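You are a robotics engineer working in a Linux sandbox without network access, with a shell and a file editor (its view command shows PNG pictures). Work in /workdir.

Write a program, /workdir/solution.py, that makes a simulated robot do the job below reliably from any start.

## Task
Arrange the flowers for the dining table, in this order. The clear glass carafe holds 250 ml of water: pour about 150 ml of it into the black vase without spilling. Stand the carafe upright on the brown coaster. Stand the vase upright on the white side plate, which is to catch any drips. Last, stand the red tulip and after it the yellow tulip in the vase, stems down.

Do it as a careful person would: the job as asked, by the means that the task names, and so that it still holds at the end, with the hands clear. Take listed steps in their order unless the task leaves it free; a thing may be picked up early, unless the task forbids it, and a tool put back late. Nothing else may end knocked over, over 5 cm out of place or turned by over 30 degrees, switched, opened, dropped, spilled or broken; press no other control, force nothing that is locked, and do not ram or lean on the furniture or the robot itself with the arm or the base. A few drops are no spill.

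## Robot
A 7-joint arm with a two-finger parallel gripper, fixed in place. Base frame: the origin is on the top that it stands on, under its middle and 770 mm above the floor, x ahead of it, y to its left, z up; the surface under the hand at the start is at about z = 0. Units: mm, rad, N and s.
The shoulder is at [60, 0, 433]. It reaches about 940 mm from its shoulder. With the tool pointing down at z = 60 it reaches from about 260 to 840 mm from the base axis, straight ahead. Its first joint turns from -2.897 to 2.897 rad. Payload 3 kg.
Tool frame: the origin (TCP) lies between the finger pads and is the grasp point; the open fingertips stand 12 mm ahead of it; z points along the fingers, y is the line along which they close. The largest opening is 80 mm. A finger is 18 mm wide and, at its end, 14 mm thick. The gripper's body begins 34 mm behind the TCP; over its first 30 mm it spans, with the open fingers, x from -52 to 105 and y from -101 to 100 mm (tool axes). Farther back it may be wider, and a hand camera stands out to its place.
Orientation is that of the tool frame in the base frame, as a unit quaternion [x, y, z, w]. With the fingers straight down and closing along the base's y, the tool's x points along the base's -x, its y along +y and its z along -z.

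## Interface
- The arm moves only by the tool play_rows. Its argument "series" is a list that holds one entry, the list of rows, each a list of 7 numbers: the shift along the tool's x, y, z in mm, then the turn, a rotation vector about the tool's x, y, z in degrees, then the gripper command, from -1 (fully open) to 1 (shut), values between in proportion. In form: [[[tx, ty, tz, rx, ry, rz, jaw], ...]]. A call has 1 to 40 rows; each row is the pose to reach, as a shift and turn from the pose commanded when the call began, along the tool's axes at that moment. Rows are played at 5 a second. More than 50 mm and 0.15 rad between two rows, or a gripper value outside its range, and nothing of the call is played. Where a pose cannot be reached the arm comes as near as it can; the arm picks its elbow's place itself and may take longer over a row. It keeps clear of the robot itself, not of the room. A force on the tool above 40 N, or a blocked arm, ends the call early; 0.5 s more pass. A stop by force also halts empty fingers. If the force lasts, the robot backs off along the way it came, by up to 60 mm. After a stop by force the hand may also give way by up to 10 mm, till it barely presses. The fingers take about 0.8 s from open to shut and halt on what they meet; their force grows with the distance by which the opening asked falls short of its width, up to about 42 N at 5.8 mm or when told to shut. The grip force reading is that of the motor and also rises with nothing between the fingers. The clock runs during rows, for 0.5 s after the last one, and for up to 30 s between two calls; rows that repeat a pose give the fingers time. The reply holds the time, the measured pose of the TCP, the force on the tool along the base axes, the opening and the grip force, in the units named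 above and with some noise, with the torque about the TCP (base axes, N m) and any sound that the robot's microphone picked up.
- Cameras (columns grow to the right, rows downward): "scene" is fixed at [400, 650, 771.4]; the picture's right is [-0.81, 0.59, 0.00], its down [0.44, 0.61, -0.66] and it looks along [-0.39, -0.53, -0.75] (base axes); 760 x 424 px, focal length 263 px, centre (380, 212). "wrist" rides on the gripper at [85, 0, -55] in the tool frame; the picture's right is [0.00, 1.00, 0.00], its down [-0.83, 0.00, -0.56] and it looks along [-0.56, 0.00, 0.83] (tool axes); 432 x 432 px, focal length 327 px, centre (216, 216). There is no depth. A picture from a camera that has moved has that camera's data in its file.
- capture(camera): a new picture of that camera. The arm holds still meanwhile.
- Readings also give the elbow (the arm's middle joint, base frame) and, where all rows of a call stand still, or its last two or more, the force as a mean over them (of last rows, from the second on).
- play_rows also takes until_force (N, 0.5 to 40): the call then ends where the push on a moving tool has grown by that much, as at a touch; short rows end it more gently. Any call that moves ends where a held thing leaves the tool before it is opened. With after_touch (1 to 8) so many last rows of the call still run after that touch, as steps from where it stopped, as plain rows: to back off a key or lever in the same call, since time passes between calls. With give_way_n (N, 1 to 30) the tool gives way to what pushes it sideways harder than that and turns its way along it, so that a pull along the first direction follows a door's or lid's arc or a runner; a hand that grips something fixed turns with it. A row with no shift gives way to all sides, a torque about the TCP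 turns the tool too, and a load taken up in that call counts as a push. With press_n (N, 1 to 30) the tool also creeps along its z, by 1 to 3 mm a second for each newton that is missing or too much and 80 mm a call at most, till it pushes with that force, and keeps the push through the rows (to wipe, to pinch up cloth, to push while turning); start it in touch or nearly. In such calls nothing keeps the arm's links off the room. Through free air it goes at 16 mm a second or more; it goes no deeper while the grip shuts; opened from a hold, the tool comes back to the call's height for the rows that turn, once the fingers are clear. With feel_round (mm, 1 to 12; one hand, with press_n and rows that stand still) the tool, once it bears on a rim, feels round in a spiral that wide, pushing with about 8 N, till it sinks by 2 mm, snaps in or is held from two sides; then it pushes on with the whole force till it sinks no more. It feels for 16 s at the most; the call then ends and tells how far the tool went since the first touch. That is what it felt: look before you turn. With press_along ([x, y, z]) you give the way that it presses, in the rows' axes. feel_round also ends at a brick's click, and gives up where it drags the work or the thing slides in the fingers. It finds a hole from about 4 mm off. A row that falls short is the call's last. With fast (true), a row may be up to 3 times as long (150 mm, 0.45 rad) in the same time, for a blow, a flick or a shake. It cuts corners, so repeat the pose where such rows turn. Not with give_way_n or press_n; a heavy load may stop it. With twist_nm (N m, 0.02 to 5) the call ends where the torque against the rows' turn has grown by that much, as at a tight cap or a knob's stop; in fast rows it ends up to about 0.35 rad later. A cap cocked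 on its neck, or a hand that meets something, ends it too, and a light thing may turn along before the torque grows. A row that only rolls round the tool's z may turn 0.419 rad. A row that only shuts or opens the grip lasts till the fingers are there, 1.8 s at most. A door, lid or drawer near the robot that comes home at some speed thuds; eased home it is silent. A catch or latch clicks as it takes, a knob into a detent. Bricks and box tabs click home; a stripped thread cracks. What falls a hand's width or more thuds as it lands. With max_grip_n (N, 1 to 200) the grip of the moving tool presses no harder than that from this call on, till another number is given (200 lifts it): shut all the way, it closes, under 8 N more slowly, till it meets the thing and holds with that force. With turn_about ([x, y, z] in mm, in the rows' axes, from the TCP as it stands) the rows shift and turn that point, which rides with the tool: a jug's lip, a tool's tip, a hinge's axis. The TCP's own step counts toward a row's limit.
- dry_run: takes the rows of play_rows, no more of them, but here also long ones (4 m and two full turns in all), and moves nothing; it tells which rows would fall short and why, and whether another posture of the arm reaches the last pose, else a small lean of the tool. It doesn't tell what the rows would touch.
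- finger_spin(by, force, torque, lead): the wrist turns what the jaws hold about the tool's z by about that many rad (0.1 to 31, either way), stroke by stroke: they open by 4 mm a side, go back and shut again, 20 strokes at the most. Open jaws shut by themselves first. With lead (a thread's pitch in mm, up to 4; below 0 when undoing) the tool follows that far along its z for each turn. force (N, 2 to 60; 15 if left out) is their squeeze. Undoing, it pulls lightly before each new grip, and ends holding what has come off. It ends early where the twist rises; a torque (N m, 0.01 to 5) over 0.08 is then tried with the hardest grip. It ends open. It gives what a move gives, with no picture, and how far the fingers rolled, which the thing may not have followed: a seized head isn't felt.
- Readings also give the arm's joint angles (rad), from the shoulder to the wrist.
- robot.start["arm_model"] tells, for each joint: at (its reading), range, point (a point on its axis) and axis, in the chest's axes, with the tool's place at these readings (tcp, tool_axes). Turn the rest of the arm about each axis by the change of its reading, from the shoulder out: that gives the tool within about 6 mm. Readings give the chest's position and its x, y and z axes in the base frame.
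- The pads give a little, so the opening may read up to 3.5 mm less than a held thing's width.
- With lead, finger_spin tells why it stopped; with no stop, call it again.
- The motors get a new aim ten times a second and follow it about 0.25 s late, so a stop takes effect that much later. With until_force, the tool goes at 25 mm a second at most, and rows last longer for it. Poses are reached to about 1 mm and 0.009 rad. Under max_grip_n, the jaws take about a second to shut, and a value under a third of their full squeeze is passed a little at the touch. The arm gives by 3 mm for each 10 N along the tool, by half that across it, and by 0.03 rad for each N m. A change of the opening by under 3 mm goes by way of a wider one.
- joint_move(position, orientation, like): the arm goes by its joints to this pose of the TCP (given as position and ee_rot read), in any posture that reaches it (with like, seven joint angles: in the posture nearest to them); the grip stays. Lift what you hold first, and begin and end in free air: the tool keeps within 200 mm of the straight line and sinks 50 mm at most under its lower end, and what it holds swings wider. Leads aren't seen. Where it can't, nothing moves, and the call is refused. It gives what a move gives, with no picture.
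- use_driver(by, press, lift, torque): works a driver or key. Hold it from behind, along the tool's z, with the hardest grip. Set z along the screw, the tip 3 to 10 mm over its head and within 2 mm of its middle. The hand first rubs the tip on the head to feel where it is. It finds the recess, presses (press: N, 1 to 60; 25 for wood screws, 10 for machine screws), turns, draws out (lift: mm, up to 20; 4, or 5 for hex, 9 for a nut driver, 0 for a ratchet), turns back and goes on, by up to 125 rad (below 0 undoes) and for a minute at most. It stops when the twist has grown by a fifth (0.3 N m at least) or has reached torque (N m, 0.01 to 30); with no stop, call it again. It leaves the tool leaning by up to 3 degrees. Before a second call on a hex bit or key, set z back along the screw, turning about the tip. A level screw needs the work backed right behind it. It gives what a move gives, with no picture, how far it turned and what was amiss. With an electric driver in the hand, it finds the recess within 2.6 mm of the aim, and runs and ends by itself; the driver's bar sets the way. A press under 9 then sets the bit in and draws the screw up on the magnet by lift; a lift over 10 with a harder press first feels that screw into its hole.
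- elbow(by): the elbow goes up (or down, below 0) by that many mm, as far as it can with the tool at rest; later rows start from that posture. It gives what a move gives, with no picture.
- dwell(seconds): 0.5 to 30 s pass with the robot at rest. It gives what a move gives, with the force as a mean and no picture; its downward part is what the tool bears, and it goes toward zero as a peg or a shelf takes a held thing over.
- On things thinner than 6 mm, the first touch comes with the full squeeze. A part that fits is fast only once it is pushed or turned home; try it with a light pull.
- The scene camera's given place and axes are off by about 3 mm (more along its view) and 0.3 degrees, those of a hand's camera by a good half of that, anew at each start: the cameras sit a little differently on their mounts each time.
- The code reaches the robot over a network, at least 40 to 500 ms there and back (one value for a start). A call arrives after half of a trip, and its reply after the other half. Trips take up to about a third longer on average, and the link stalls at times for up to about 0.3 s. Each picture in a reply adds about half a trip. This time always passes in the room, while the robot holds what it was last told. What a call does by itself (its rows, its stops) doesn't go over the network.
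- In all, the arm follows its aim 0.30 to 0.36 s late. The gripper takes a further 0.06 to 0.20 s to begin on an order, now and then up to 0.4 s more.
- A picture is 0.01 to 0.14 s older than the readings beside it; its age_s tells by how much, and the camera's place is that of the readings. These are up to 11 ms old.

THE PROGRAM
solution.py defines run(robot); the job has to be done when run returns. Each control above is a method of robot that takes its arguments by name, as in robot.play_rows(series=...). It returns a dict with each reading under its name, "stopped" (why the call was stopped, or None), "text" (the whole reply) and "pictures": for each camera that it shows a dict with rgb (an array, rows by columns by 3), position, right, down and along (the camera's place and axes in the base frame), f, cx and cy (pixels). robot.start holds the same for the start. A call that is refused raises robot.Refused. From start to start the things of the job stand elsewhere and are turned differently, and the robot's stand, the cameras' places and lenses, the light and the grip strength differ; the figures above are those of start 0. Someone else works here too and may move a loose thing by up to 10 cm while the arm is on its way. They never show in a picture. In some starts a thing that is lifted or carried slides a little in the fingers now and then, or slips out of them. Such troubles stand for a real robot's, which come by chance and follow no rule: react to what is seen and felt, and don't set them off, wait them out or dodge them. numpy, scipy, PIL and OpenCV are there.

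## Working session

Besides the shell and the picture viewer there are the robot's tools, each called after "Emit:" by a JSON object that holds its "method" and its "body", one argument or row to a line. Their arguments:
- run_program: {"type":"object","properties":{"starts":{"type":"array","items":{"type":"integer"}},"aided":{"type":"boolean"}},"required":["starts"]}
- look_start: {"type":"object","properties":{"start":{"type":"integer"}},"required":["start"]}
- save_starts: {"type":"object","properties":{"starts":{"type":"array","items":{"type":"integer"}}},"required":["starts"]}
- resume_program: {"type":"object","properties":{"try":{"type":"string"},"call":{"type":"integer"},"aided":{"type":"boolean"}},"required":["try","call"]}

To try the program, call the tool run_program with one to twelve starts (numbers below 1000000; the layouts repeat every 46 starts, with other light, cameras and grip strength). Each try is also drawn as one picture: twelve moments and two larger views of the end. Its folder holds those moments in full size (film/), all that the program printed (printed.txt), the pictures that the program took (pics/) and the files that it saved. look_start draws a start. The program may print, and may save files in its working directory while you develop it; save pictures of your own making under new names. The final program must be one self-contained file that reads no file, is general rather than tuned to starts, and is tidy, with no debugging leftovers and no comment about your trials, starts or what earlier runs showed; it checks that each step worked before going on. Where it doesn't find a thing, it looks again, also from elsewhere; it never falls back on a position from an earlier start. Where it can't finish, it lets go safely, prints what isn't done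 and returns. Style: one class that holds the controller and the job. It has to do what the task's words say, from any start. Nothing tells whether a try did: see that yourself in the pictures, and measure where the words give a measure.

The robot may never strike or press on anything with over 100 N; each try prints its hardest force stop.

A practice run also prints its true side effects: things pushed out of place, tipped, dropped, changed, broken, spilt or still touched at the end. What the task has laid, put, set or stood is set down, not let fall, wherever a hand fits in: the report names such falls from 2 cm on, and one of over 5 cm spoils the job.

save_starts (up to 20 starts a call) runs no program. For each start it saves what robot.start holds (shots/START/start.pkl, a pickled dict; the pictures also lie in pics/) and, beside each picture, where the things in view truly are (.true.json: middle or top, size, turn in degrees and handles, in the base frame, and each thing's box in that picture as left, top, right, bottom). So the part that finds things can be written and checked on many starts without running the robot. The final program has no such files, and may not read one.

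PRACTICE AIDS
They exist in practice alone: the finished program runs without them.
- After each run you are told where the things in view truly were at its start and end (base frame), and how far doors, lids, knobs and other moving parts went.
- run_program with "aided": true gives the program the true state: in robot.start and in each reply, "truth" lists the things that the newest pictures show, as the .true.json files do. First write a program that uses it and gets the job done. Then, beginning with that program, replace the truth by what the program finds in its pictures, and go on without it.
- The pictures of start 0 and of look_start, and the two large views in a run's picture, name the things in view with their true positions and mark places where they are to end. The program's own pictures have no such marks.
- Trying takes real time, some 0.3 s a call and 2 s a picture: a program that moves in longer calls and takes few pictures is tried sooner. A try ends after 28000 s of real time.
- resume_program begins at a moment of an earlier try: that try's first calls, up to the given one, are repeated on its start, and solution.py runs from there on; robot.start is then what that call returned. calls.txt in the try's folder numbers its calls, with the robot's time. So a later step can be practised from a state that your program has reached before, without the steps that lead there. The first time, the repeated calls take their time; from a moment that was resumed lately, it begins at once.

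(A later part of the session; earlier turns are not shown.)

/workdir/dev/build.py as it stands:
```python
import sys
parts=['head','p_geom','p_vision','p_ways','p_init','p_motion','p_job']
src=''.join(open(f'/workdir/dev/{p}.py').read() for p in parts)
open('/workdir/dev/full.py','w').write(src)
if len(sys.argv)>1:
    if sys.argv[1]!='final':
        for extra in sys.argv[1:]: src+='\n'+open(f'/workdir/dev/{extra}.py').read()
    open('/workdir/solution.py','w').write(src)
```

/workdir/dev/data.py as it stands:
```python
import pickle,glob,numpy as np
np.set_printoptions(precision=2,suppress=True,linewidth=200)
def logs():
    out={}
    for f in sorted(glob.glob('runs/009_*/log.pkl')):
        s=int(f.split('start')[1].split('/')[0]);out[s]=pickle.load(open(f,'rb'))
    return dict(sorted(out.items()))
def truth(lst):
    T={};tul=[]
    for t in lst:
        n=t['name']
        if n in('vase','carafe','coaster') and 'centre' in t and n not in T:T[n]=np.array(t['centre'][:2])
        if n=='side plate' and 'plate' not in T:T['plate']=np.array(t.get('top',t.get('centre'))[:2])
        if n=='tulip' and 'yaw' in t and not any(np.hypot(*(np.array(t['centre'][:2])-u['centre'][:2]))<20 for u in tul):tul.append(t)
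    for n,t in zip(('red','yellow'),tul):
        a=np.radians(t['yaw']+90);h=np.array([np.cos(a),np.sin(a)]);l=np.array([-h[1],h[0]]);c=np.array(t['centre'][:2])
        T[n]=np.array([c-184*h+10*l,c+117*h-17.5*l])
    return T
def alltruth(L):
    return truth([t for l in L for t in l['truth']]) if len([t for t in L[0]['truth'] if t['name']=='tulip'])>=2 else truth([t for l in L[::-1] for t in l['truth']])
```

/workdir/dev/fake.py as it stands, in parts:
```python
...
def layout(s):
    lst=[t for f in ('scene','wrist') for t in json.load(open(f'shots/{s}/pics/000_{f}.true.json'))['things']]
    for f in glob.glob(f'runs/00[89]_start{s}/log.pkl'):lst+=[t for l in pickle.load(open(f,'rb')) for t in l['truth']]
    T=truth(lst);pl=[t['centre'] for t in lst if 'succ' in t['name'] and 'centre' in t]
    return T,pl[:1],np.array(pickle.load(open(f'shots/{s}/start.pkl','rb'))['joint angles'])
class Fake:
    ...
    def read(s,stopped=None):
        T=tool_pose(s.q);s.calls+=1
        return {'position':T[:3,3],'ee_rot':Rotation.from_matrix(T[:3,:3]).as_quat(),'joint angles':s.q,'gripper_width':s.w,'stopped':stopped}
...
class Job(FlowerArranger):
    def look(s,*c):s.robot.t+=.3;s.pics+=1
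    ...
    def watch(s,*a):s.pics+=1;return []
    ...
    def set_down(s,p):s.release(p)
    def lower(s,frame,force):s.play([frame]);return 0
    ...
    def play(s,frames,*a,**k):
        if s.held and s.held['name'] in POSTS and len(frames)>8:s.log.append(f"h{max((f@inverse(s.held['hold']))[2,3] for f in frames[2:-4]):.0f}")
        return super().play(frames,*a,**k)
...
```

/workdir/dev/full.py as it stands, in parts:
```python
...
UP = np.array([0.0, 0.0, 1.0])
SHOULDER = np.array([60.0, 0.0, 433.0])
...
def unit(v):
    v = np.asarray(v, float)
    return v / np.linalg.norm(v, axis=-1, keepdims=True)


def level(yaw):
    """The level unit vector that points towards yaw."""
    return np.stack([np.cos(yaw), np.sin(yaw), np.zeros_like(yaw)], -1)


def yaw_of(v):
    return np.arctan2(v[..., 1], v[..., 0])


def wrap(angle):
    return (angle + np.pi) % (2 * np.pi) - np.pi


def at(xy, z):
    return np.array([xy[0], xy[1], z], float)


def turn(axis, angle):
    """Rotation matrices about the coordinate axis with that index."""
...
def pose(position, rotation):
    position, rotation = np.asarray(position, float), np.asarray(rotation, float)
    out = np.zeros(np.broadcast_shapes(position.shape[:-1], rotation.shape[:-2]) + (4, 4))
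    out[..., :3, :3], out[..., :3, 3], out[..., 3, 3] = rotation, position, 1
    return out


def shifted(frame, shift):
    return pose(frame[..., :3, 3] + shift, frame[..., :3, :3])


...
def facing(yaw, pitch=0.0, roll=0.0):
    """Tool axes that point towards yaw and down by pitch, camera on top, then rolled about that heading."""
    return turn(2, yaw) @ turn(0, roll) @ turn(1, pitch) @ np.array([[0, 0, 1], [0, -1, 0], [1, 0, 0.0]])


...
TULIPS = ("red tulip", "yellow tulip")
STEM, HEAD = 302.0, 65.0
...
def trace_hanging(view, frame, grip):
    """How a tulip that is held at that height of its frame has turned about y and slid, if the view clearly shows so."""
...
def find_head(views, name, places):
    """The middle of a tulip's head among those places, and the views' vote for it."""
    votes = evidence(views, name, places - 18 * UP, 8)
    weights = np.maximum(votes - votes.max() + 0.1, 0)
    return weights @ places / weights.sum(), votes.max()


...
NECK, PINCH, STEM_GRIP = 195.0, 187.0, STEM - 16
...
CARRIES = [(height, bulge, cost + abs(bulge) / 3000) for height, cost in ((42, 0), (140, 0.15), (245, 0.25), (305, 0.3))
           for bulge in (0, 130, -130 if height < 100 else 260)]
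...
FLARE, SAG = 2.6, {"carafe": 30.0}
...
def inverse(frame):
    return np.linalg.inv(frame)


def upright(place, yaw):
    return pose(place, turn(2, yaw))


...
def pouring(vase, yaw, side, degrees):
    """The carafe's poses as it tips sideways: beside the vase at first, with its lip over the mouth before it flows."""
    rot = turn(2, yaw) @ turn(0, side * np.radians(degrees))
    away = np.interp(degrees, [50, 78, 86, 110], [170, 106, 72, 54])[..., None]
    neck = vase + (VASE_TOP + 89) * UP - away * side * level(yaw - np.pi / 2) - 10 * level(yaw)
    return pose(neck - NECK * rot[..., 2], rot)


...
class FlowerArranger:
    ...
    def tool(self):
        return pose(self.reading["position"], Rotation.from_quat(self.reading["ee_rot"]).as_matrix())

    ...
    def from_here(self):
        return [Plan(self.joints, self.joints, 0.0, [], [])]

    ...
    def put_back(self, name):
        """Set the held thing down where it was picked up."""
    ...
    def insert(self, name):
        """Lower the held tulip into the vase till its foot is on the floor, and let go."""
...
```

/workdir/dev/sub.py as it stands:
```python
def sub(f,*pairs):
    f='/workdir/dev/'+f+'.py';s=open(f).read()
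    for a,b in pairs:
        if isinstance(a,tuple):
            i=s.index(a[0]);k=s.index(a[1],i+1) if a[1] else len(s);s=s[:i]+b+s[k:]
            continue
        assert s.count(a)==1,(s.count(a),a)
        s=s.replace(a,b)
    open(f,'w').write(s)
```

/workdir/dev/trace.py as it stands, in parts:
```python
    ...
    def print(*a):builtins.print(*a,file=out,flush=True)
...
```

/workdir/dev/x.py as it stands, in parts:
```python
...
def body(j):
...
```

```bash
cd /workdir && cat dev/p_vision.py
```

```text
# ---------------------------------------------------------------- the things

# Round things: (radius, height) of their outline, and the upright cylinders (radius, bottom, top) that hold them.
OUTLINES = {"vase": [(48, 0), (56, 12), (64, 50), (67, 70), (67, 90), (64, 110), (47, 198)],
            "plate": [(60, 0), (100, 19)],
            "coaster": [(50, 6)],
            "carafe": [(46, 30)]}
POSTS = {"vase": [(68, 0, 120), (57, 120, 150), (47, 150, 199)],
         "carafe": [(49, 0, 140), (38, 140, 250)],
         "plate": [(100, 0, 20)],
         "coaster": [(50, 0, 6)]}
# The same for a lying tulip: distance from the base of its head, radius, top.
TULIP_POSTS = [(35, 42, 36), (-45, 42, 22), (-125, 42, 16), (-195, 30, 13), (-245, 22, 11), (-285, 22, 9)]
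VASE_TOP, CARAFE_TOP, CARAFE_RIM = 199.0, 249.0, 36.0
CLUTTER_HEIGHT = 250.0
# The floor plan: a grid of places at table height, as far as the arm reaches.
CELL = 8
PLAN = np.moveaxis(np.mgrid[-1000:1001:CELL, -1000:1001:CELL, :1][..., 0], 0, -1) + at(SHOULDER, 0)
TULIPS = ("red tulip", "yellow tulip")
STEM, HEAD = 302.0, 65.0
THINGS = ("vase", "plate", "coaster", "carafe") + TULIPS
MATS = {"carafe": "coaster", "vase": "plate"}
# The height and distance of a close look at a thing.
CLOSE_LOOKS = {"vase": (150, 320), "plate": (10, 430), "coaster": (6, 400), "carafe": (230, 280),
               "red tulip": (10, 400), "yellow tulip": (10, 400)}


# ---------------------------------------------------------------- seeing

def ramp(x, low, high):
    return np.clip((x - low) / (high - low), 0, 1)


def circle(radius, z=0.0, count=24):
    return radius * level(np.arange(count) * 2 * np.pi / count) + z * UP


def grid(middle, reach, step):
    """Places on a level grid, within reach of middle."""
    x, y = (step * np.mgrid[-(reach // step):reach // step + 1, -(reach // step):reach // step + 1]).reshape(2, -1)
    return (np.stack([x, y, 0 * x], 1)[np.hypot(x, y) <= reach] + middle).astype(np.float32)


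def pixels(view, points):
    """Columns, rows and depths of points in a view."""
    x, y, depth = np.moveaxis((np.asarray(points, np.float32) - view["eye"]) @ view["axes"], -1, 0)
    scale = view["f"] / np.maximum(depth, 1)
    return view["cx"] - 0.5 + x * scale, view["cy"] - 0.5 + y * scale, depth


def make_view(picture, joints, opening, load=()):
    """A picture as maps of how much each pixel looks like each thing, with the robot itself blanked out."""
    view = {key: float(picture[key]) for key in ("f", "cx", "cy")}
    view["eye"] = np.float32(picture["position"])
    view["axes"] = np.float32([picture["right"], picture["down"], picture["along"]]).T
    red, green, blue = np.log(cv2.GaussianBlur(np.float32(picture["rgb"]), (0, 0), 0.6) + 8).transpose(2, 0, 1)
    warm, tan, bright = red - green, green - blue, green - np.log(np.float32(130))
    woody = (warm > 0.1) & (warm < 0.4) & (tan > 0.1) & (tan < 0.45) & (bright > -0.9)
    if woody.mean() > 0.04:
        warm = warm - 0.8 * (np.median(warm[woody]) - 0.225)
        tan = tan - 0.8 * (np.median(tan[woody]) - 0.26)
        bright = bright - np.median(bright[woody])
    lit, plain = ramp(bright, -1.2, -0.8), ramp(warm, 0.6, 0.45) * ramp(tan, 0.9, 0.7) * ramp(warm, 0.08, 0.14)
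    stem = ramp(tan - 2 * warm, 0.15, 0.6) * ramp(warm, 0.2, 0.05) * ramp(tan, 0.15, 0.3) * ramp(bright, -2.2, -1.7)
    view["maps"] = {
        "wood": plain * lit,
        "bare": np.maximum(plain * lit, ramp(warm, 0.01, 0.06) * ramp(bright, -0.5, -0.25)),
        "plate": ramp(warm + tan, 0.38, 0.2) * ramp(warm, -0.2, -0.12) * ramp(bright, -0.55, -0.2),
        "vase": ramp(bright, -0.55, -1.15) * (1 - stem) * ramp(warm, 0.9, 0.7),
        "coaster": 2 * ramp(tan, 0.15, 0.55) * plain,
        "carafe": 2 * ramp(warm + 0.5 * tan + 0.3 * bright, 0.45, 0.15),
        "clear": ramp(bright, -1.0, -0.6) * ramp(warm, -0.06, 0.0) * (1 - stem),
        "rim": ramp(cv2.morphologyEx(bright, cv2.MORPH_BLACKHAT, np.ones((7, 7))), 0.1, 0.6),
        "stem": stem,
        "red tulip": ramp(warm, 0.55, 0.9) * ramp(tan, 0.45, 0.25),
        "yellow tulip": ramp(tan, 0.65, 0.95) * ramp(warm, -0.05, 0.05) * ramp(warm, 0.55, 0.4) * lit}
    view["hidden"] = robot_mask(view, bright.shape, joints, opening, load)
    for kind, values in view["maps"].items():
        values[view["hidden"] & ~((kind in TULIPS) & (values > 0.5))] = np.nan
    return view


def robot_mask(view, shape, joints, opening, load):
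    """The pixels that show the robot, its stand or its load."""
    def box(low, high):
        return low + np.indices((2, 2, 2)).reshape(3, -1).T * np.subtract(high, low)

    tool = tool_pose(joints)
    solids = [box(STAND_PLATE[0] + 70 * UP, STAND_PLATE[1])]
    solids += [np.r_[circle(radius, z), circle(radius, min(z + 50, top))] + [x, y, 0]
               for x, y, radius, bottom, top in STAND_POSTS for z in range(bottom, min(top, 700), 50)]
    solids += [apply(tool, box([-11, side * (opening / 2 - 2), near], [11, side * (opening / 2 + thick), far]))
               for side in (1, -1) for thick, near, far in ((16, -14, 14), (28, -32, -8))]
    link, centres, radii = ball_centres(joints, load)
    on_hand = np.linalg.norm(view["eye"] - tool[:3, 3]) < 120
    for i, (centre, radius) in enumerate(zip(centres, radii)):
        if not (on_hand and link[i] == 6 and i < len(ARM_BALLS)):
            sight = unit(centre - view["eye"])
            solids.append(centre + (radius + 8) * unit(np.cross(circle(1) @ view["axes"].T, sight)))
    mask = np.zeros(shape, np.uint8)
    for solid in solids:
        u, v, depth = pixels(view, solid)
        if (depth > 10).sum() > 2:
            cv2.fillConvexPoly(mask, cv2.convexHull(np.int32(np.c_[u, v][depth > 10].round())), 1)
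    return mask > 0


def sample(view, kind, points):
    """The values of one of the maps at rows of points; NaN where the view doesn't show them."""
    u, v, depth = pixels(view, points)
    u, v = np.where(depth > 10, u, -9).reshape(-1, u.shape[-1]), v.reshape(-1, u.shape[-1])
    parts = [cv2.remap(view["maps"][kind], u[i:i + 30000], v[i:i + 30000], cv2.INTER_LINEAR, borderValue=np.nan)
             for i in range(0, len(u), 30000)]
    return np.concatenate(parts).reshape(depth.shape)


def mean_seen(values, share=0.5):
    """Row means over what is seen; NaN where less than that share is."""
    seen = np.isfinite(values).sum(-1)
    return np.where(seen >= share * values.shape[-1], np.nansum(values, -1) / np.maximum(seen, 1), np.nan)


def outline(name, places, eye, count):
    """Points on the outline of a round thing at each place as seen from eye, and the outward directions there."""
    radius, z = np.float32(OUTLINES[name]).T
    sight = unit(places + z.mean() * UP - eye)[:, None]
    side = unit(np.cross(sight, [0.01, 0.003, 1]))
    ring = circle(1, count=count)
    out = across = np.float32(ring[:, :1] * side + ring[:, 1:2] * np.cross(sight, side))
    sight, foot = np.float32(sight), (places - eye)[:, None]
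    for _ in range(2):
        flat = np.hypot(out[..., :1], out[..., 1:2]) + 1e-6
        best = (radius * flat + z * out[..., 2:]).argmax(-1)[..., None]
        points = np.concatenate([radius[best] * out[..., :2] / flat, z[best]], -1)
        out = across - sight * ((foot + points) * across).sum(-1, keepdims=True) / ((foot + points) * sight).sum(-1, keepdims=True)
    return places[:, None] + points, out


def likeness(view, name, places, slack):
    """For each place, how well the view shows the thing within slack of it: about 1 if so, NaN if it can't tell."""
    if name in TULIPS:
        head, around = (places[:, None] + circle(radius, 18, 8) for radius in (9, 55))
        return mean_seen(sample(view, name, head)) - np.nan_to_num(mean_seen(sample(view, name, around)))
    score = np.full(len(places), np.nan)
    shown = np.isfinite(sample(view, "wood", places[:, None] + np.float32(circle(40, 20, 3)))).any(1)
    if not shown.any():
        return score
    places = np.float32(places[shown])
    count = 20 if slack > 4 else 48
    edge, out = outline(name, places, view["eye"], count)
    apart = 12 if name == "carafe" else slack
    step = sample(view, name, edge - apart * out) - sample(view, name, edge + apart * out)
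    all_round = (mean_seen(step) + np.fmin.reduce(mean_seen(step.reshape(len(step), 4, -1)), 1)) / 2
    core = mean_seen(sample(view, name, (edge + edge.mean(1, keepdims=True)) / 2), 0.2)
    if name == "carafe":
        rings = [sample(view, "rim", places[:, None] + circle(CARAFE_RIM + offset, CARAFE_TOP, count))
                 for offset in (0, -slack / 2, slack / 2, -slack - 5, slack + 5)]
        line = ramp(mean_seen((np.max(rings[:3], 0) + rings[0]) / 2 - np.minimum(rings[3], rings[4])), 0.1, 0.7)
        water = ramp(all_round, 0, 0.6) * ramp(mean_seen(sample(view, "wood", edge + 20 * out)), 0.4, 0.8)
        clear = ramp(mean_seen(sample(view, "clear", edge - 15 * out)), 0.4, 0.8)
        unseen = np.isnan(line) & np.isnan(water)
        line, water, clear = np.nan_to_num(line, nan=0.3), np.nan_to_num(water, nan=0.3), np.nan_to_num(clear, nan=0.7)
        both = 0.4 * line + water * (0.25 + 0.8 * line) if slack > 4 else line * (0.9 * line + 0.2 * water)
        score[shown] = np.where(unseen, np.nan, clear * both)
    elif name == "coaster":
        score[shown] = 1.2 * all_round * ramp(core, 0.9, 1.3)
    else:
        score[shown] = mean_seen(step) * ramp(core, 0.3, 0.75)
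    return score


def evidence(views, name, places, slack):
    """The views' joint vote for the thing at each place: above 0 where more speaks for it than against it."""
    votes = np.array([likeness(view, name, places, slack) for view in views]) - 0.25
    return np.nansum(np.where(votes < 0, 0.5 * votes, votes), 0)


def pinpoint(views, name, guess, reach):
    """The place within reach of guess where the views show the thing best, and their vote for it."""
    places = grid(guess, reach, 4)
    votes = evidence(views, name, places, 8)
    vote, places = votes.max(), grid(places[votes.argmax()], 28 if name == "carafe" else 12, 1.5)
    votes = evidence(views, name, places, 3.5)
    weights = np.maximum(votes - votes.max() + 0.15 * np.ptp(votes), 0) + 1e-9
    return weights @ places / weights.sum(), max(vote, votes.max())


def stem_points(base, yaw, along, aside=0.0):
    """Points of a lying tulip whose head begins at base and points towards yaw."""
    along, yaw = np.asarray(along, float)[:, None], np.asarray(yaw)
    line = along * level(yaw)[..., None, :] + aside * level(yaw + np.pi / 2)[..., None, :]
    return np.asarray(base)[..., None, :] * [1, 1, 0] + line + (16 + along * 12.5 / STEM) * UP


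def trace_tulip(views, name, head):
    """From the place of a lying tulip's head: where its stem meets the head, its heading, and how green the stem is."""
    def shown(kind, bases, yaws, along, aside=0.0):
        values = np.concatenate([sample(view, kind, stem_points(bases, yaws, along, aside)) for view in views], -1)
        return np.nan_to_num(mean_seen(values, 0.1))

    def fit(bases, yaws):
        score = 0
        for along in (np.arange(-24, -3, 3), np.arange(-200, -24, 8), np.arange(-STEM + 3, -200, 6)):
            score += shown("stem", bases, yaws, along) - sum(shown("stem", bases, yaws, along, s) for s in (-7, 7)) / 4
        for s in (-6, 0, 6):
            score += (shown(name, bases, yaws, np.arange(8, 58, 4), s) - shown("wood", bases, yaws, np.arange(3, 58, 4), s)) / 6
        score -= 0.5 * (shown("stem", bases, yaws, [2, 4, 6, 9]) + shown("stem", bases, yaws, -STEM - np.array([2, 4, 6, 9])))
        return score + 0.5 * (shown("stem", bases, yaws, [-2, -4, -6]) + shown("stem", bases, yaws, -STEM + np.array([2, 4, 6])))

    yaws = np.radians(np.arange(0, 360, 0.7))
    yaw = yaws[shown("stem", head - 35 * level(yaws), yaws, np.arange(-STEM, 0, 6)).argmax()]
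    base = head - 35 * level(yaw)
    for size in (3.0, 1.0):
        along, near, far = size * np.mgrid[-5:6, -3:4, -4:5].reshape(3, -1)
        bases = base + along[:, None] * level(yaw) + near[:, None] * level(yaw + np.pi / 2)
        yaws = yaw + (near - far) / STEM
        scores = fit(bases, yaws)
        weights = np.maximum(scores - scores.max() + 0.12, 0)
        base, yaw = weights @ bases / weights.sum(), weights @ yaws / weights.sum()
    return at(base, 0), yaw, float(shown("stem", base[None], np.array([yaw]), np.arange(-STEM, 0, 6))[0])


def trace_hanging(view, frame, grip):
    """How a tulip that is held at that height of its frame has turned about y and slid, if the view clearly shows so."""
    angle, slide = np.mgrid[-0.2:0.201:0.005, -18:7:2.0].reshape(2, -1)
    moves = pose(grip * UP, turn(1, angle)) @ pose((slide[:, None] - grip) * UP, np.eye(3))
    across = unit(np.cross(frame[:3, 2], frame[:3, 3] - view["eye"]))

    def green(along, aside=0.0):
        lines = (frame @ moves)[:, None, :3]
        return np.nan_to_num(mean_seen(sample(view, "stem", lines[..., 3] + along[:, None] * lines[..., 2] + aside * across)))

    bare = np.arange(3, 110, 3)
    score = green(bare) - (green(bare, -9) + green(bare, 9)) / 2 + 0.3 * (green(bare[:5]) - green(-bare[:5]))
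    score -= 0.5 * abs(angle) + abs(slide) / 200
    best = score.argmax()
    return moves[best] if score[best] > max(0.4, score[abs(angle) < 0.055].max() + 0.08) else np.eye(4)


def find_head(views, name, places):
    """The middle of a tulip's head among those places, and the views' vote for it."""
    votes = evidence(views, name, places - 18 * UP, 8)
    weights = np.maximum(votes - votes.max() + 0.1, 0)
    return weights @ places / weights.sum(), votes.max()


def find_table(views):
    """Which places of the floor plan lie on the table top."""
    seen = np.array([sample(view, "wood", PLAN) for view in views])
    wood = ndimage.binary_opening(np.nansum(seen - 0.3, 0) > 0.3, iterations=3)
    labels, _ = ndimage.label(wood)
    table = np.zeros(wood.shape, np.uint8)
    if wood.any():
        cells = np.argwhere(labels == np.bincount(labels[wood]).argmax())
        cv2.fillConvexPoly(table, cv2.convexHull(np.int32(cells[:, ::-1])), 1)
    return ndimage.binary_erosion(table, iterations=2) & ((PLAN < STAND_PLATE[0]) | (PLAN > STAND_PLATE[1]))[..., :2].any(-1)


def find_clutter(views, table, known, height=70):
    """Upright cylinders round whatever hides the wood from all views, but for the known balls (x, y, z, radius)."""
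    through = []
    for view in views:
        bare = view["maps"]["bare"].copy()
        for u, v, depth, radius in zip(*pixels(view, known[:, :3]), known[:, 3]):
            if depth > 100:
                cv2.circle(bare, (int(u), int(v)), int(view["f"] * radius / depth), np.nan, -1)
        ground = view["eye"] + (PLAN + height * UP - view["eye"]) * view["eye"][2] / (view["eye"][2] - height)
        on_table = ndimage.map_coordinates(table, np.moveaxis(ground - PLAN[0, 0], -1, 0)[:2] / CELL, order=0)
        seen = sample({**view, "maps": {"bare": bare}}, "bare", ground)
        through.append(np.where(on_table, cv2.GaussianBlur(seen, (3, 3), 0), np.nan))
    covered = table & (np.fmax.reduce(through) < 0.7) & (np.linalg.norm(PLAN - at(SHOULDER, 0), axis=-1) < 950)
    depth, posts = CELL * ndimage.distance_transform_edt(ndimage.binary_closing(covered, iterations=2)), []
    while depth.max() > 30:
        x, y, _ = PLAN[np.unravel_index(depth.argmax(), depth.shape)]
        posts.append((x, y, depth.max() + 40, 0, CLUTTER_HEIGHT))
        depth[np.hypot(PLAN[..., 0] - x, PLAN[..., 1] - y) < depth.max() + 15] = 0
    return posts
```

```bash
cd /workdir && sed -n 258,330p runs/017_start12/trace.txt | grep -v LOC | cut -c1-200 | head -60
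```

```text
#217 t404 reach_in/settle/play p[390.7 230.4 226. ] F[-0.1 -0.2  0.1] M[-1.  0. -4.] w39.7  
#218 t405 reach_in/settle/play p[391.7 230.5 225.9] F[ 0.   0.2 -0.1] M[ 0. -1.  3.] w39.7  
#219 t408 pick_up/reach_in/play p[384.  235.8 186.1] F[ 0.3  0.2 -0.5] M[ 0.  1. -1.] w39.7  
#220 t410 move_to_mat/pick_up/set_opening p[384.  236.  186.4] F[-0.6  0.8  0.9] M[-13. -18.   2.] w8.2   vase(350,256,100 t0)
#221 t411 move_to_mat/pick_up/play p[384.3 235.3 212.7] F[ 2.3 -1.1  2.2] M[7. 3. 3.] w6.6   vase(350,254,103 t4)
#222 t412 pick_up/balance/weigh p[384.3 235.2 212.6] F[ 2.  -1.1  2.2] M[2. 3. 4.] w6.6  
#223 t414 pick_up/balance/weigh p[384.2 235.2 212.6] F[ 2.1 -1.   2.1] M[ 3.  4. -3.] w6.6  
#224 t415 pick_up/balance/weigh p[384.2 235.1 212.6] F[ 1.9 -0.9  2.4] M[8. 0. 0.] w6.6  
#225 t416 pick_up/balance/weigh p[384.2 235.1 212.6] F[ 2.2 -1.2  2.4] M[8. 2. 0.] w6.6  
#226 t417 pick_up/balance/weigh p[384.2 235.2 212.6] F[ 2.2 -1.3  2.5] M[ 6.  3. -1.] w6.6  
#227 t418 pick_up/balance/weigh p[384.2 235.2 212.6] F[ 2.6 -1.2  2.4] M[7. 4. 4.] w6.6  
#228 t419 balance/set_down/weigh p[384.2 235.1 212.6] F[ 2.4 -1.   2.3] M[ 8.  6. -3.] w6.6  
#229 t421 set_down/release/set_opening p[383.5 235.8 211.9] F[ 2.  -1.4  0.9] M[-1. -3.  2.] w11.0   vase(351,254,103 t3)
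#230 t422 set_down/release/set_opening p[383.7 235.5 211.6] F[ 1.6 -1.1 -0.6] M[-2.  2.  0.] w16.5   vase(352,253,102 t3)
#231 t424 release/withdraw/set_opening p[382.6 235.5 211.7] F[ 0.4 -0.5 -0.3] M[3. 2. 3.] w39.6   vase(356,250,100 t0)
#232 t427 release/withdraw/play p[392.9 231.2 310.5] F[-0.5  1.3  0.5] M[0. 1. 1.] w39.6  
trying to stand the vase on the plate: the vase doesn't hang free in the fingers
#233 t429 look_at/go_to_best/travel p[339.4 268.4 379.9] F[0.8 1.  0.4] M[ 1. -2.  0.] w39.6  
#234 PIC42 wrist find_on_mat/find/look_at
#235 t431 look_at/go_to_best/travel p[ 89.6 343.1 345.8] F[ 0.2  0.  -0.1] M[-4.  1.  0.] w39.6  
#236 PIC43 wrist move_to_mat/find/look_at side plate(57,304,6 t0)
#237 t435 pick_up/go_to_best/travel p[399.6 226.1 275.2] F[-0.1 -0.2  0. ] M[-3.  3.  0.] w39.6  
#238 t436 move_to_mat/pick_up/set_opening p[399.4 226.5 275.3] F[-0.1  0.1  0.3] M[ 1. -2. -2.] w39.6  
#239 PIC44 scene move_to_mat/pick_up/watch
#240 PIC45 wrist attempt/move_to_mat/pick_up side plate(57,304,10 t0)
#241 t438 pick_up/reach_in/play p[399.6 226.  225.5] F[ 1.   0.8 -0.4] M[-3.  1. -2.] w39.6  
#242 t441 pick_up/reach_in/play p[390.6 231.3 188. ] F[-0.8 -0.4  1.3] M[-1.  0.  1.] w39.6  
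#243 t443 move_to_mat/pick_up/set_opening p[390.4 231.2 188.1] F[-0.9  0.1  0.5] M[ -9. -20.   3.] w7.6   vase(356,251,100 t0)
#244 t445 move_to_mat/pick_up/play p[392.9 231.6 212.7] F[-0.3  0.3 -9.4] M[-13. -25.  -2.] w8.5   vase(364,249,122 t4)
#245 t446 pick_up/balance/weigh p[392.8 231.6 212.6] F[ 0.2  0.  -9.4] M[-17. -27.   0.] w8.5   vase(363,249,122 t4)
#246 t447 pick_up/balance/weigh p[392.8 231.6 212.6] F[ 0.3 -0.  -9.1] M[-17. -25.  -1.] w8.5  
#247 t448 pick_up/balance/weigh p[392.8 231.6 212.6] F[ 0.1 -0.1 -9.5] M[-13. -28.  -1.] w8.5  
#248 t449 pick_up/balance/weigh p[392.8 231.6 212.6] F[ 0.1 -0.1 -9.6] M[-16. -29.  -4.] w8.5  
#249 t450 pick_up/balance/weigh p[392.8 231.6 212.6] F[-0.3  0.1 -9.6] M[-17. -31.   0.] w8.5  
#250 t451 pick_up/balance/weigh p[392.8 231.6 212.6] F[-0.  -0.1 -9.3] M[-14. -23.   1.] w8.5   vase(364,249,122 t4)
#251 t452 balance/settle/play p[393.2 232.5 212.8] F[  0.2   0.  -10. ] M[-15. -28.  -1.] w6.9   vase(365,249,116 t5)
#252 t454 pick_up/balance/weigh p[392.9 232.6 212.7] F[ 0.2 -0.1 -9.4] M[-11. -26.   0.] w6.9   vase(365,249,115 t6)
#253 t455 pick_up/balance/weigh p[392.9 232.6 212.7] F[ 0.  -0.  -9.4] M[-14. -25.   0.] w6.9  
#254 t456 pick_up/balance/weigh p[392.9 232.6 212.7] F[ 0.1 -0.2 -9.5] M[-15. -23.   1.] w6.9  
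#255 t457 pick_up/balance/weigh p[392.9 232.6 212.7] F[-0.3  0.2 -9.3] M[-13. -25.  -2.] w6.9  
#256 t458 pick_up/balance/weigh p[392.9 232.6 212.7] F[-0.1 -0.1 -9.1] M[-17. -26.  -1.] w6.9  
#257 t459 pick_up/balance/weigh p[392.9 232.6 212.7] F[ 0.2 -0.2 -9.2] M[ -9. -27.  -2.] w6.9  
#258 t460 balance/settle/play p[393.9 232.1 213.4] F[-0.2 -0.3 -9.5] M[-14. -32.   0.] w7.1   vase(362,248,117 t4)
#259 t462 balance/settle/play p[391.6 231.5 212.3] F[-0.1 -0.1 -9.5] M[-10. -27.   4.] w7.1   vase(359,247,116 t4)
#260 t463 pick_up/balance/weigh p[391.6 231.6 212.3] F[-0.1 -0.  -9.7] M[-17. -28.   2.] w7.1  
#261 t464 pick_up/balance/weigh p[391.6 231.6 212.3] F[-0.2 -0.1 -9.1] M[-14. -29.   2.] w7.1  
#262 t465 pick_up/balance/weigh p[391.6 231.6 212.3] F[ 0.1 -0.1 -9.7] M[-15. -32.   1.] w7.1  
#263 t466 pick_up/balance/weigh p[391.6 231.6 212.3] F[-0.1 -0.1 -9.5] M[-14. -29.  -4.] w7.1  
#264 t467 pick_up/balance/weigh p[391.6 231.6 212.3] F[-0.  -0.2 -9.2] M[-14. -30.   0.] w7.1  
#265 t468 pick_up/balance/weigh p[391.6 231.6 212.3] F[-0.2  0.1 -9.4] M[-16. -31.  -1.] w7.1  
#266 PIC46 scene stand_at/carry/watch
#267 t473 stand_at/carry/play p[ 87.4 348.8 233.1] F[-0.3  1.2 -0.7] M[ 0. -1.  3.] w0.1 stopped in row 22: the held thing left the tool; the commanded pose is now the measured one  vase(142,312,88 t6
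#268 t475 check_grip/withdraw/set_opening p[ 88.8 348.9 232.9] F[-0.1 -0.1 -0.1] M[-2.  3.  5.] w39.9   vase(84,314,70 t100) side plate(53,302,10 t0)
#269 t478 check_grip/withdraw/play p[ 95.8 362.2 331.4] F[-0.2 -0.7 -0.3] M[-4.  1. -4.] w39.9  
trying to stand the vase on the plate: the vase slipped out of the fingers
#270 t480 look_at/go_to_best/travel p[ 91.6 353.  375.4] F[ 0.  -1.2  0. ] M[-4.  0. -2.] w39.9  
#271 PIC47 wrist find_on_mat/find/look_at
#272 t482 look_at/go_to_best/travel p[184.8 350.4 466.4] F[ 0.8 -0.7 -0.1] M[2. 0. 1.] w39.9   vase(84,314,69 t100)
#273 PIC48 wrist find_on_mat/find/look_at
#274 t484 find/survey/travel p[-80.9 426.4 684.3] F[-0.1  0.5  1. ] M[ 3. -5. -1.] w39.9   vase(84,313,69 t100)
```

```bash
cd /workdir && cat dev/t7.py && python3 dev/build.py && timeout 500 python3 dev/t7.py 2>&1 | tail -60 | cut -c1-200
```

```text
import sys,glob,re,pickle;sys.path.insert(0,'dev')
from full import *;from mont import mont
ims=[];labs=[]
for d in sorted(sum((glob.glob(f'runs/{a}*') for a in sys.argv[1:]),[])):
    L=pickle.load(open(d+'/log.pkl','rb'))
    for i,l in enumerate(L):
        if l['cam']!='scene' or not l['held'] or not l['tag'].endswith('insert'):continue
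        v=make_view(l['pic'],l['q'],l['width']);h=l['held']['hold'];F=l['tool']@inverse(h)
        m=trace_hanging(v,F,h[2,3])
        c=[np.array(t['centre']) for t in l['truth'] if t['name']=='tulip'];c=[x for x in c if x[2]>330]
        loc=apply(inverse(F),c[0]) if c else np.zeros(3)
        ang=np.degrees(np.arctan2(m[0,2],m[2,2]))
        print(d[5:],i,l['held']['name'][:3],'true mid',loc.round(0),'true ang %.1f'%np.degrees(-loc[0]/100),'est %.1f'%ang)
        if abs(ang)>0:
            im=l['pic']['rgb'].copy();u,w,_=pixels(v,apply(F,[[0,0,0],[0,0,300]]));u2,w2,_=pixels(v,apply(F@m,[[0,0,0]]))
            x0,y0=int(np.clip(u.mean()-80,0,600)),int(np.clip(w.mean()-80,0,264));im=cv2.resize(im[y0:y0+160,x0:x0+160],None,fx=2.5,fy=2.5,interpolation=cv2.INTER_CUBIC)
            cv2.circle(im,(int((u[0]-x0+.5)*2.5),int((w[0]-y0+.5)*2.5)),4,(0,255,255),1);cv2.circle(im,(int((u2[0]-x0+.5)*2.5),int((w2[0]-y0+.5)*2.5)),4,(255,0,255),1)
            ims.append(im);labs.append(f'{d[5:]} {i}')
if ims:mont(ims,'dev/m.png',3,1.0,labs)
```

```bash
cd /workdir && sed -i "s|'est %.1f'%ang)|'est %.1f'%ang,'across %.2f'%abs(unit(F[:3,3]-v['eye'])@F[:3,1]))|" dev/t7.py && timeout 500 python3 dev/t7.py 014 016 017 2>&1 | tail -60 | cut -c1-200
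```

```text
014_start11 29 red true mid [  3.   6. 179.] true ang -1.9 est 0.0 across 0.75
014_start11 40 yel true mid [  2.   5. 181.] true ang -1.2 est 0.0 across 0.24
014_start14 29 red true mid [  2.   6. 184.] true ang -1.2 est 0.0 across 0.68
014_start14 35 yel true mid [  2.   6. 184.] true ang -1.1 est 0.0 across 0.21
014_start15 34 red true mid [  4.   6. 181.] true ang -2.3 est 0.0 across 0.68
014_start15 45 yel true mid [  2.   6. 183.] true ang -1.3 est 0.0 across 0.38
014_start5 29 red true mid [  3.   6. 186.] true ang -1.7 est 0.0 across 0.62
014_start5 35 yel true mid [  4.   6. 190.] true ang -2.4 est 0.0 across 0.46
014_start6 29 red true mid [  3.   6. 178.] true ang -1.4 est 0.0 across 0.43
014_start6 35 yel true mid [  1.   5. 179.] true ang -0.6 est 0.0 across 0.85
014_start9 29 red true mid [  2.   6. 182.] true ang -1.2 est 0.0 across 0.09
014_start9 35 yel true mid [ 10.   5. 178.] true ang -5.6 est 0.0 across 0.44
016_start12 36 red true mid [  7.   6. 184.] true ang -4.3 est 0.0 across 0.11
016_start12 43 yel true mid [  8.   6. 186.] true ang -4.3 est 0.0 across 0.69
016_start13 39 red true mid [  6.   6. 185.] true ang -3.7 est 0.0 across 0.63
016_start13 45 yel true mid [  7.   4. 186.] true ang -4.2 est 0.0 across 0.28
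016_start16 31 red true mid [  4.   6. 183.] true ang -2.3 est 0.0 across 0.36
016_start16 42 yel true mid [  3.   6. 184.] true ang -1.9 est 0.0 across 0.19
016_start17 31 red true mid [  2.   6. 182.] true ang -1.2 est 0.0 across 0.59
016_start17 37 yel true mid [  2.   5. 182.] true ang -1.4 est 0.0 across 0.21
016_start18 31 red true mid [  8.   6. 179.] true ang -4.7 est 0.0 across 0.34
016_start18 42 yel true mid [  4.   6. 184.] true ang -2.0 est 0.0 across 0.72
016_start19 31 red true mid [  4.   6. 185.] true ang -2.4 est 0.0 across 0.55
016_start19 37 yel true mid [  4.   5. 183.] true ang -2.4 est 0.0 across 0.01
016_start20 31 red true mid [  2.   6. 181.] true ang -1.0 est 0.0 across 0.26
016_start20 37 yel true mid [  3.   6. 182.] true ang -1.7 est 0.0 across 0.49
016_start21 31 red true mid [  2.   6. 184.] true ang -1.4 est 0.0 across 0.22
016_start21 38 yel true mid [ -2.   6. 185.] true ang 1.3 est 0.0 across 0.14
017_start13 31 red true mid [  3.   6. 183.] true ang -1.9 est 0.0 across 0.64
017_start13 51 yel true mid [  6.  -6. 180.] true ang -3.6 est 0.0 across 0.05
017_start15 31 red true mid [  6.   6. 181.] true ang -3.6 est 0.0 across 0.35
017_start15 42 yel true mid [  7.   5. 181.] true ang -4.0 est 0.0 across 0.17
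017_start22 40 red true mid [  8.   6. 183.] true ang -4.4 est -11.5 across 0.09
017_start22 41 red true mid [-24.   6. 180.] true ang 13.5 est 0.0 across 0.33
017_start22 42 red true mid [-27.   6. 180.] true ang 15.3 est 0.0 across 0.33
017_start22 43 red true mid [-23.   6. 178.] true ang 12.9 est 11.5 across 0.33
017_start22 49 yel true mid [  9.   5. 183.] true ang -5.1 est 0.0 across 0.39
017_start23 31 red true mid [  9.   6. 179.] true ang -5.4 est 0.0 across 0.49
017_start23 42 yel true mid [  8.   6. 183.] true ang -4.6 est 0.0 across 0.78
017_start24 31 red true mid [ 12.   6. 177.] true ang -6.8 est 0.0 across 0.26
017_start24 52 yel true mid [  7.   5. 178.] true ang -3.7 est 0.0 across 0.00
```

```bash
cd /workdir/dev && cat > /tmp/ed.py <<'EOF'
from sub import sub
sub('p_ways',
('NECK, PINCH, STEM_GRIP = 195.0, 187.0, STEM - 16','NECK, WAIST, STEM_GRIP = 195.0, 177.0, STEM - 16'),
(('# Kinds of carry: height','POUR_ML, NEWTON'),'''# Height of the foot when a thing is just lifted, over its mat, and in the lower and higher carries.
LIFT = {"carafe": 25.0, "vase": 16.0, "red tulip": 25.0, "yellow tulip": 25.0}
HOVER = {"carafe": 55.0, "vase": 25.0}
CARRY_HEIGHTS = {"carafe": (72, 170, 275, 335), "vase": (16, 48, 140, 270), **dict.fromkeys(TULIPS, (42, 140, 245, 305))}
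# A carafe that slides down is caught by its rim: its neck widens by 1 mm in this many.
FLARE = 2.6
# The foot of a tulip that was lifted lying has sunk by about this much, and points away from the hand ever after.
DROOP = 12.0
SAFE = 0.2
'''),
(('        return [(pose([-40, 0, PINCH]','    if by_foot'),'''        return [(pose([-37, 0, WAIST], facing(0, np.pi / 2 - 0.05) @ turn(2, flip) @ turn(1, pitch)), 0.4 * abs(pitch))
                for flip in (np.pi / 2, -np.pi / 2) for pitch in (0, 0.3, -0.3)]
'''),
('[shifted(grasp, 50 * UP - 40 * ahead), shifted(grasp, -40 * ahead), grasp]','[shifted(grasp, 50 * UP - 50 * ahead), shifted(grasp, -50 * ahead), grasp]'),
('[tool, shifted(tool, -40 * ahead), shifted(tool, 60 * UP - 40 * ahead)]','[tool, shifted(tool, -45 * ahead), shifted(tool, 60 * UP - 45 * ahead)]'),
(('def swing(','def pouring('),'''def carries(name):
    """The kinds of carry: height of the foot, outward bulge of the arc, and what speaks against it."""
    costs = (0, 0.3, 1.0, 1.2) if name == "vase" else (0, 0.15, 0.25, 0.3)
    return [(height, bulge, cost + abs(bulge) / 3000) for height, cost in zip(CARRY_HEIGHTS[name], costs)
            for bulge in ((0, 70, -70, 140, -140) if height < 20 else (0, 130, -130 if height < 100 else 260))]


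def swing(start, goal, height, bulge):
    """Upright poses from start to goal, round the robot in an arc at that height, but no lower than an end near it."""
    ends = np.array([start[:3, 3], goal[:3, 3]]) - at(SHOULDER, 0)
    (first, last), radius, yaw = yaw_of(ends), np.hypot(ends[:, 0], ends[:, 1]), yaw_of(start[:3, 0])
    spin = last - first + wrap(yaw_of(goal[:3, 0]) - yaw - last + first)
    arc = np.hypot(abs(last - first) * (radius.mean() + bulge / 2), np.ptp(radius) + 2 * abs(bulge))
    up, down = np.maximum(height - ends[:, 2], 0) / 35
    marks = np.cumsum(np.r_[0, np.ceil(np.array([up, max(arc / 35, abs(spin) / 0.13), down]) + 0.01)])
    steps = np.arange(1, marks[-1] + 1)
    share, z = np.interp(steps, marks, [0, 0, 1, 1]), np.interp(steps, marks, [ends[0, 2], height, height, ends[1, 2]])
    out = radius[0] + share * (radius[1] - radius[0]) + bulge * np.sin(np.pi * share)
    way = out[:, None] * level(first + share * (last - first))
    for end in ends:
        z = np.maximum(z, np.interp(np.linalg.norm((way - end)[:, :2], axis=1), [175, 200], [end[2], 0]))
    z[-1] = ends[1, 2]
    return upright(at(SHOULDER, 0) + way + z[:, None] * UP, yaw + share * spin)


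'''),
('    over = upright(vase + entry, yaw)\n','    over = upright(vase + entry - DROOP * level(yaw), yaw)\n'),
)
sub('p_vision',(('def trace_hanging(','def find_head('),''))
sub('p_job',
('shifted(frames[-1], LIFT * UP)','shifted(frames[-1], LIFT[name] * UP)'),
('self.play([shifted(self.tool, LIFT * UP)], step=12)','self.play([shifted(self.tool, LIFT[name] * UP)], step=12)'),
('upright(place + LIFT * UP, yaw)','upright(place + LIFT[name] * UP, yaw)'),
('''in CARRIES:
                            yield label, swing(start, goal, height + SAG.get(name, 0), bulge) @ flat''','''in carries(name):
                            yield label, swing(start, goal, height, bulge) @ flat'''),
('        for _ in range(8):\n            bearing','        for _ in range(14):\n            bearing'),
(('        self.watch()\n        for _ in range(4):\n            plans = planner','    def stand_at'),'''        name = self.held["name"]
        self.watch()
        for _ in range(4):
            plans = planner(self.from_here())
            if not plans:
                raise RuntimeError(f"the arm can't carry the {name} to {what}")
            if self.play(plans[0].ways[0], step=22, step_angle=0.09, touch=3.5 if name == "vase" else None):
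                self.ease_vase()
                raise RuntimeError(f"the {name} touched something on its way")
            if not self.watch():
                return plans[0]
        raise RuntimeError("things don't stay where they were seen")

    def ease_vase(self):
        """A vase that has slid down and touched is stood on the table for a new grip; over the plate it is held higher."""
        foot = at((self.tool @ inverse(self.held["hold"]))[:3, 3], 0)
        away = foot - self.places["plate"]
        if np.linalg.norm(away) < 135:
            self.held["hold"] = shifted(self.held["hold"], 8 * UP)
            self.play([shifted(self.tool, 8 * UP)], step=5)
        else:
            aside = max(170 - np.linalg.norm(away), 0) * unit(away)
            self.play([shifted(self.tool, aside + 4 * UP)], step=4)
            self.set_down(foot + aside)

'''),
('entry, foot, lean, cost = -4 * level(yaw), -28 * level(yaw), 0.28, 0','entry, foot, lean, cost = np.zeros(3), -28 * level(yaw), 0.28, 0'),
(('        view = self.look("scene")\n        if self.watch([view]):','        self.standing.append(name)'),'''        if self.watch():
            raise RuntimeError("the way into the vase has changed")
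        over, inside, leaning = plan.labels[0] @ hold
        floor = shifted(leaning, -12 * UP)
        try:
            if not self.play([inside, leaning], step=5, step_angle=0.03, touch=2.5):
                self.lower(floor, 2)
            if self.tool[2, 3] > floor[2, 3] + 30:
                raise RuntimeError(f"the {name} didn't reach the floor of the vase")
        except RuntimeError:
            if self.held:
                self.play([inside, over] if self.tool[2, 3] < inside[2, 3] else [over], step=12)
                self.put_back(name)
            raise
'''),
)
EOF
python3 -c "import sys;sys.path.insert(0,'.');exec(open('/tmp/ed.py').read())" && cd .. && python3 dev/build.py && sed -i '/^full.trace_hanging/d' dev/fake.py && timeout 570 python3 dev/fake.py | cut -c1-190
```

```text
 0   19s sim 329s calls 99 pics 34 cara 0.26 h173 h221 h93 vase 1.41 h31 red 0.36 the 0.20 yell 0.83 the 0.56 | all done
 1   12s sim 314s calls 97 pics 34 cara 0.24 h93 h173 h221 vase 0.29 h31 red 0.31 the 0.20 yell 0.65 the 0.57 | all done
 2   13s sim 306s calls 92 pics 34 cara 0.54 h93 h173 h221 h93 vase 0.16 h31 red 0.25 the 0.13 yell 0.58 the 0.51 | all done
 3   14s sim 298s calls 90 pics 34 cara 0.27 h93 h173 h221 h93 vase 0.13 h31 red 0.18 the 0.13 yell 0.55 the 0.49 | all done
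 4   25s sim 374s calls 126 pics 44 cara 0.29 h93 h173 h221 h93 vase 1.25 h31 red 0.68 red 0.28 the 0.20 yell 0.96 yell 0.73 the 0.61 | all done
 5   13s sim 320s calls 97 pics 34 cara 0.28 h93 h173 h221 h93 vase 0.47 h31 red 0.27 the 0.20 yell 0.77 the 0.54 | all done
 6   12s sim 309s calls 94 pics 34 cara 0.61 h275 h173 h221 vase 0.17 h31 red 0.25 the 0.14 yell 0.63 the 0.50 | all done
 7   20s sim 329s calls 107 pics 39 cara 0.35 h173 h221 h93 vase 0.26 h31 red 0.41 the 0.20 yell 0.69 yell 0.63 the 0.54 | all done
 8   18s sim 329s calls 100 pics 34 cara 0.38 h93 h173 h221 vase 1.43 h140 red 0.27 the 0.20 yell 0.64 the 0.56 | all done
 9   13s sim 311s calls 95 pics 34 cara 0.27 h93 h173 h221 h93 vase 0.26 h31 red 0.32 the 0.19 yell 0.62 the 0.55 | all done
10   12s sim 308s calls 94 pics 34 cara 0.25 h93 h173 h221 h93 vase 0.48 h31 red 0.27 the 0.19 yell 0.62 the 0.55 | all done
11   13s sim 333s calls 108 pics 39 cara 0.24 h93 h173 h221 h93 vase 0.13 h31 red 0.45 the 0.20 yell 0.95 yell 0.59 the 0.52 | all done
12   12s sim 316s calls 97 pics 34 cara 0.24 h93 h173 h221 vase 0.37 h31 red 0.35 the 0.23 yell 0.73 the 0.59 | all done
13   12s sim 307s calls 93 pics 34 cara 0.33 h173 h221 h93 vase 0.24 h31 red 0.27 the 0.20 yell 0.62 the 0.55 | all done
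14   23s sim 325s calls 99 pics 34 cara 0.80 h93 h173 h221 h93 vase 1.45 h31 red 0.36 the 0.20 yell 0.81 the 0.56 | all done
15   13s sim 331s calls 107 pics 39 cara 0.35 h93 h173 h221 h93 vase 0.46 h31 red 0.55 the 0.21 yell 0.80 yell 0.65 the 0.53 | all done
16   12s sim 336s calls 109 pics 39 cara 0.49 h93 h173 h221 h93 vase 0.28 h31 red 0.48 the 0.20 yell 0.80 yell 0.63 the 0.53 | all done
17   12s sim 319s calls 98 pics 34 cara 0.30 h173 h221 h93 vase 0.40 h31 red 0.29 the 0.21 yell 0.65 the 0.57 | all done
18   21s sim 334s calls 109 pics 39 cara 0.34 h173 h221 h93 vase 0.36 h31 red 0.42 the 0.21 yell 0.80 yell 0.62 the 0.54 | all done
19   12s sim 306s calls 93 pics 34 cara 0.23 h173 h221 h93 vase 0.39 h31 red 0.27 the 0.19 yell 0.65 the 0.55 | all done
20   12s sim 300s calls 91 pics 34 cara 0.24 h93 h173 h221 h93 vase 0.10 h31 red 0.30 the 0.18 yell 0.61 the 0.54 | all done
21   13s sim 316s calls 95 pics 34 cara 0.27 h93 h173 h221 vase 0.11 h31 red 0.31 the 0.18 yell 0.63 the 0.55 | all done
22   12s sim 310s calls 95 pics 34 cara 0.24 h173 h221 h93 vase 0.11 h31 red 0.32 the 0.20 yell 0.62 the 0.55 | all done
23   13s sim 324s calls 106 pics 39 cara 0.25 h173 h221 h93 vase 0.31 h31 red 0.31 the 0.19 yell 0.69 yell 0.63 the 0.54 | all done
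24   19s sim 310s calls 94 pics 34 cara 0.28 h93 h173 h221 h93 vase 0.50 h31 red 0.28 the 0.21 yell 0.64 the 0.56 | all done
25   13s sim 306s calls 92 pics 34 cara 0.35 h93 h173 h221 h93 vase 0.15 h31 red 0.26 the 0.15 yell 0.55 the 0.49 | all done
26   12s sim 316s calls 96 pics 34 cara 0.24 h173 h221 h93 vase 0.36 h31 red 0.28 the 0.20 yell 0.62 the 0.55 | all done
27   15s sim 333s calls 107 pics 39 cara 0.27 h93 h173 h221 h93 vase 0.54 h31 red 0.45 the 0.18 yell 0.79 yell 0.77 the 0.53 | all done
28   16s sim 331s calls 106 pics 39 cara 0.27 h93 h173 h221 h93 vase 0.33 h31 red 0.59 the 0.20 yell 0.80 yell 0.63 the 0.54 | all done
29   15s sim 330s calls 107 pics 39 cara 0.37 h173 h221 h93 vase 0.41 h31 red 0.32 the 0.20 yell 0.69 yell 0.63 the 0.54 | all done
30   11s sim 304s calls 93 pics 34 cara 0.30 h173 h221 h93 vase 0.06 h31 red 0.25 the 0.13 yell 0.54 the 0.49 | all done
31   20s sim 314s calls 94 pics 34 cara 0.27 h93 h173 h221 h93 vase 0.67 h31 red 0.28 the 0.20 yell 0.78 the 0.54 | all done
32   13s sim 324s calls 99 pics 34 cara 0.24 h173 h221 h93 vase 0.28 h31 red 0.32 the 0.22 yell 0.74 the 0.64 | all done
33   15s sim 344s calls 110 pics 39 cara 0.41 h93 h173 h221 h93 vase 0.56 h48 red 0.42 the 0.18 yell 0.69 yell 0.65 the 0.54 | all done
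34   14s sim 316s calls 96 pics 34 cara 0.26 h173 h221 h93 vase 0.21 h31 red 0.32 the 0.20 yell 0.66 the 0.55 | all done
35   15s sim 303s calls 91 pics 34 cara 0.42 h93 h173 h221 h93 vase 0.11 h31 red 0.20 the 0.14 yell 0.68 the 0.62 | all done
```

```bash
cd /workdir && python3 - <<'EOF'
import sys;sys.path.insert(0,'dev')
from fake import *
for s in (8,33,6,0,14,4):
    T,pl,q=layout(s);print(s,{k:np.round(v).tolist() for k,v in T.items()},pl)
EOF
```

```text
8 {'carafe': [640.0, 454.0], 'vase': [468.0, 290.0], 'coaster': [295.0, 413.0], 'plate': [50.0, 306.0], 'red': [[347.0, 100.0], [648.0, 72.0]], 'yellow': [[347.0, -11.0], [648.0, -38.0]]} []
33 {'carafe': [455.0, 359.0], 'vase': [525.0, 98.0], 'coaster': [388.0, -23.0], 'plate': [318.0, -283.0], 'red': [[599.0, -108.0], [831.0, 85.0]], 'yellow': [[677.0, -186.0], [909.0, 7.0]]} [[74.0, -412.0, 112.0]]
6 {'carafe': [176.0, 378.0], 'vase': [347.0, 326.0], 'coaster': [383.0, 171.0], 'plate': [629.0, 306.0], 'red': [[353.0, 500.0], [52.0, 528.0]], 'yellow': [[353.0, 611.0], [52.0, 638.0]]} [[939.0, 343.0, 112.0]]
0 {'carafe': [447.0, 385.0], 'vase': [342.0, 187.0], 'coaster': [46.0, 342.0], 'plate': [235.0, -100.0], 'red': [[528.0, 33.0], [760.0, 226.0]], 'yellow': [[607.0, -45.0], [839.0, 148.0]]} []
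14 {'carafe': [400.0, 502.0], 'vase': [392.0, 226.0], 'coaster': [82.0, 235.0], 'plate': [230.0, -138.0], 'red': [[528.0, 33.0], [760.0, 226.0]], 'yellow': [[606.0, -45.0], [838.0, 148.0]]} [[3.0, -270.0, 112.0]]
4 {'carafe': [530.0, 532.0], 'vase': [520.0, -107.0], 'coaster': [295.0, 302.0], 'plate': [293.0, 18.0], 'red': [[670.0, -38.0], [902.0, 155.0]], 'yellow': [[748.0, -116.0], [980.0, 77.0]]} []
```

```bash
cd /workdir && sed -i 's/(0, 0.3, 1.0, 1.2) if name/(0, 0.4, 1.6, 1.8) if name/' dev/p_ways.py && python3 dev/build.py && python3 dev/fake.py 8 33 | cut -c1-190
cat > /tmp/ed.py <<'EOF'
from sub import sub
sub('trace',("    try:body(job)","""    pu,se=job.balance,job.settle
    pl,so=job.play,job.set_opening
    def set_opening(w,rows=2):
        so(w,rows)
        if w==0 and job.reading['gripper_width']<15 and job.reading['position'][2]<60:job.look('wrist')
    def settle(frame):
        se(frame)
        if job.held and job.held['name'] in TULIPS:job.look('wrist')
    job.set_opening,job.settle=set_opening,settle
    try:body(job)"""))
EOF
cd dev && python3 -c "import sys;sys.path.insert(0,'.');exec(open('/tmp/ed.py').read())" && cd .. && python3 dev/build.py trace
```

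```text
 8   20s sim 329s calls 100 pics 34 cara 0.38 h93 h173 h221 vase 2.03 h140 red 0.27 the 0.20 yell 0.64 the 0.56 | all done
33   23s sim 344s calls 110 pics 39 cara 0.41 h93 h173 h221 h93 vase 0.66 h48 red 0.42 the 0.18 yell 0.69 yell 0.65 the 0.54 | all done
```

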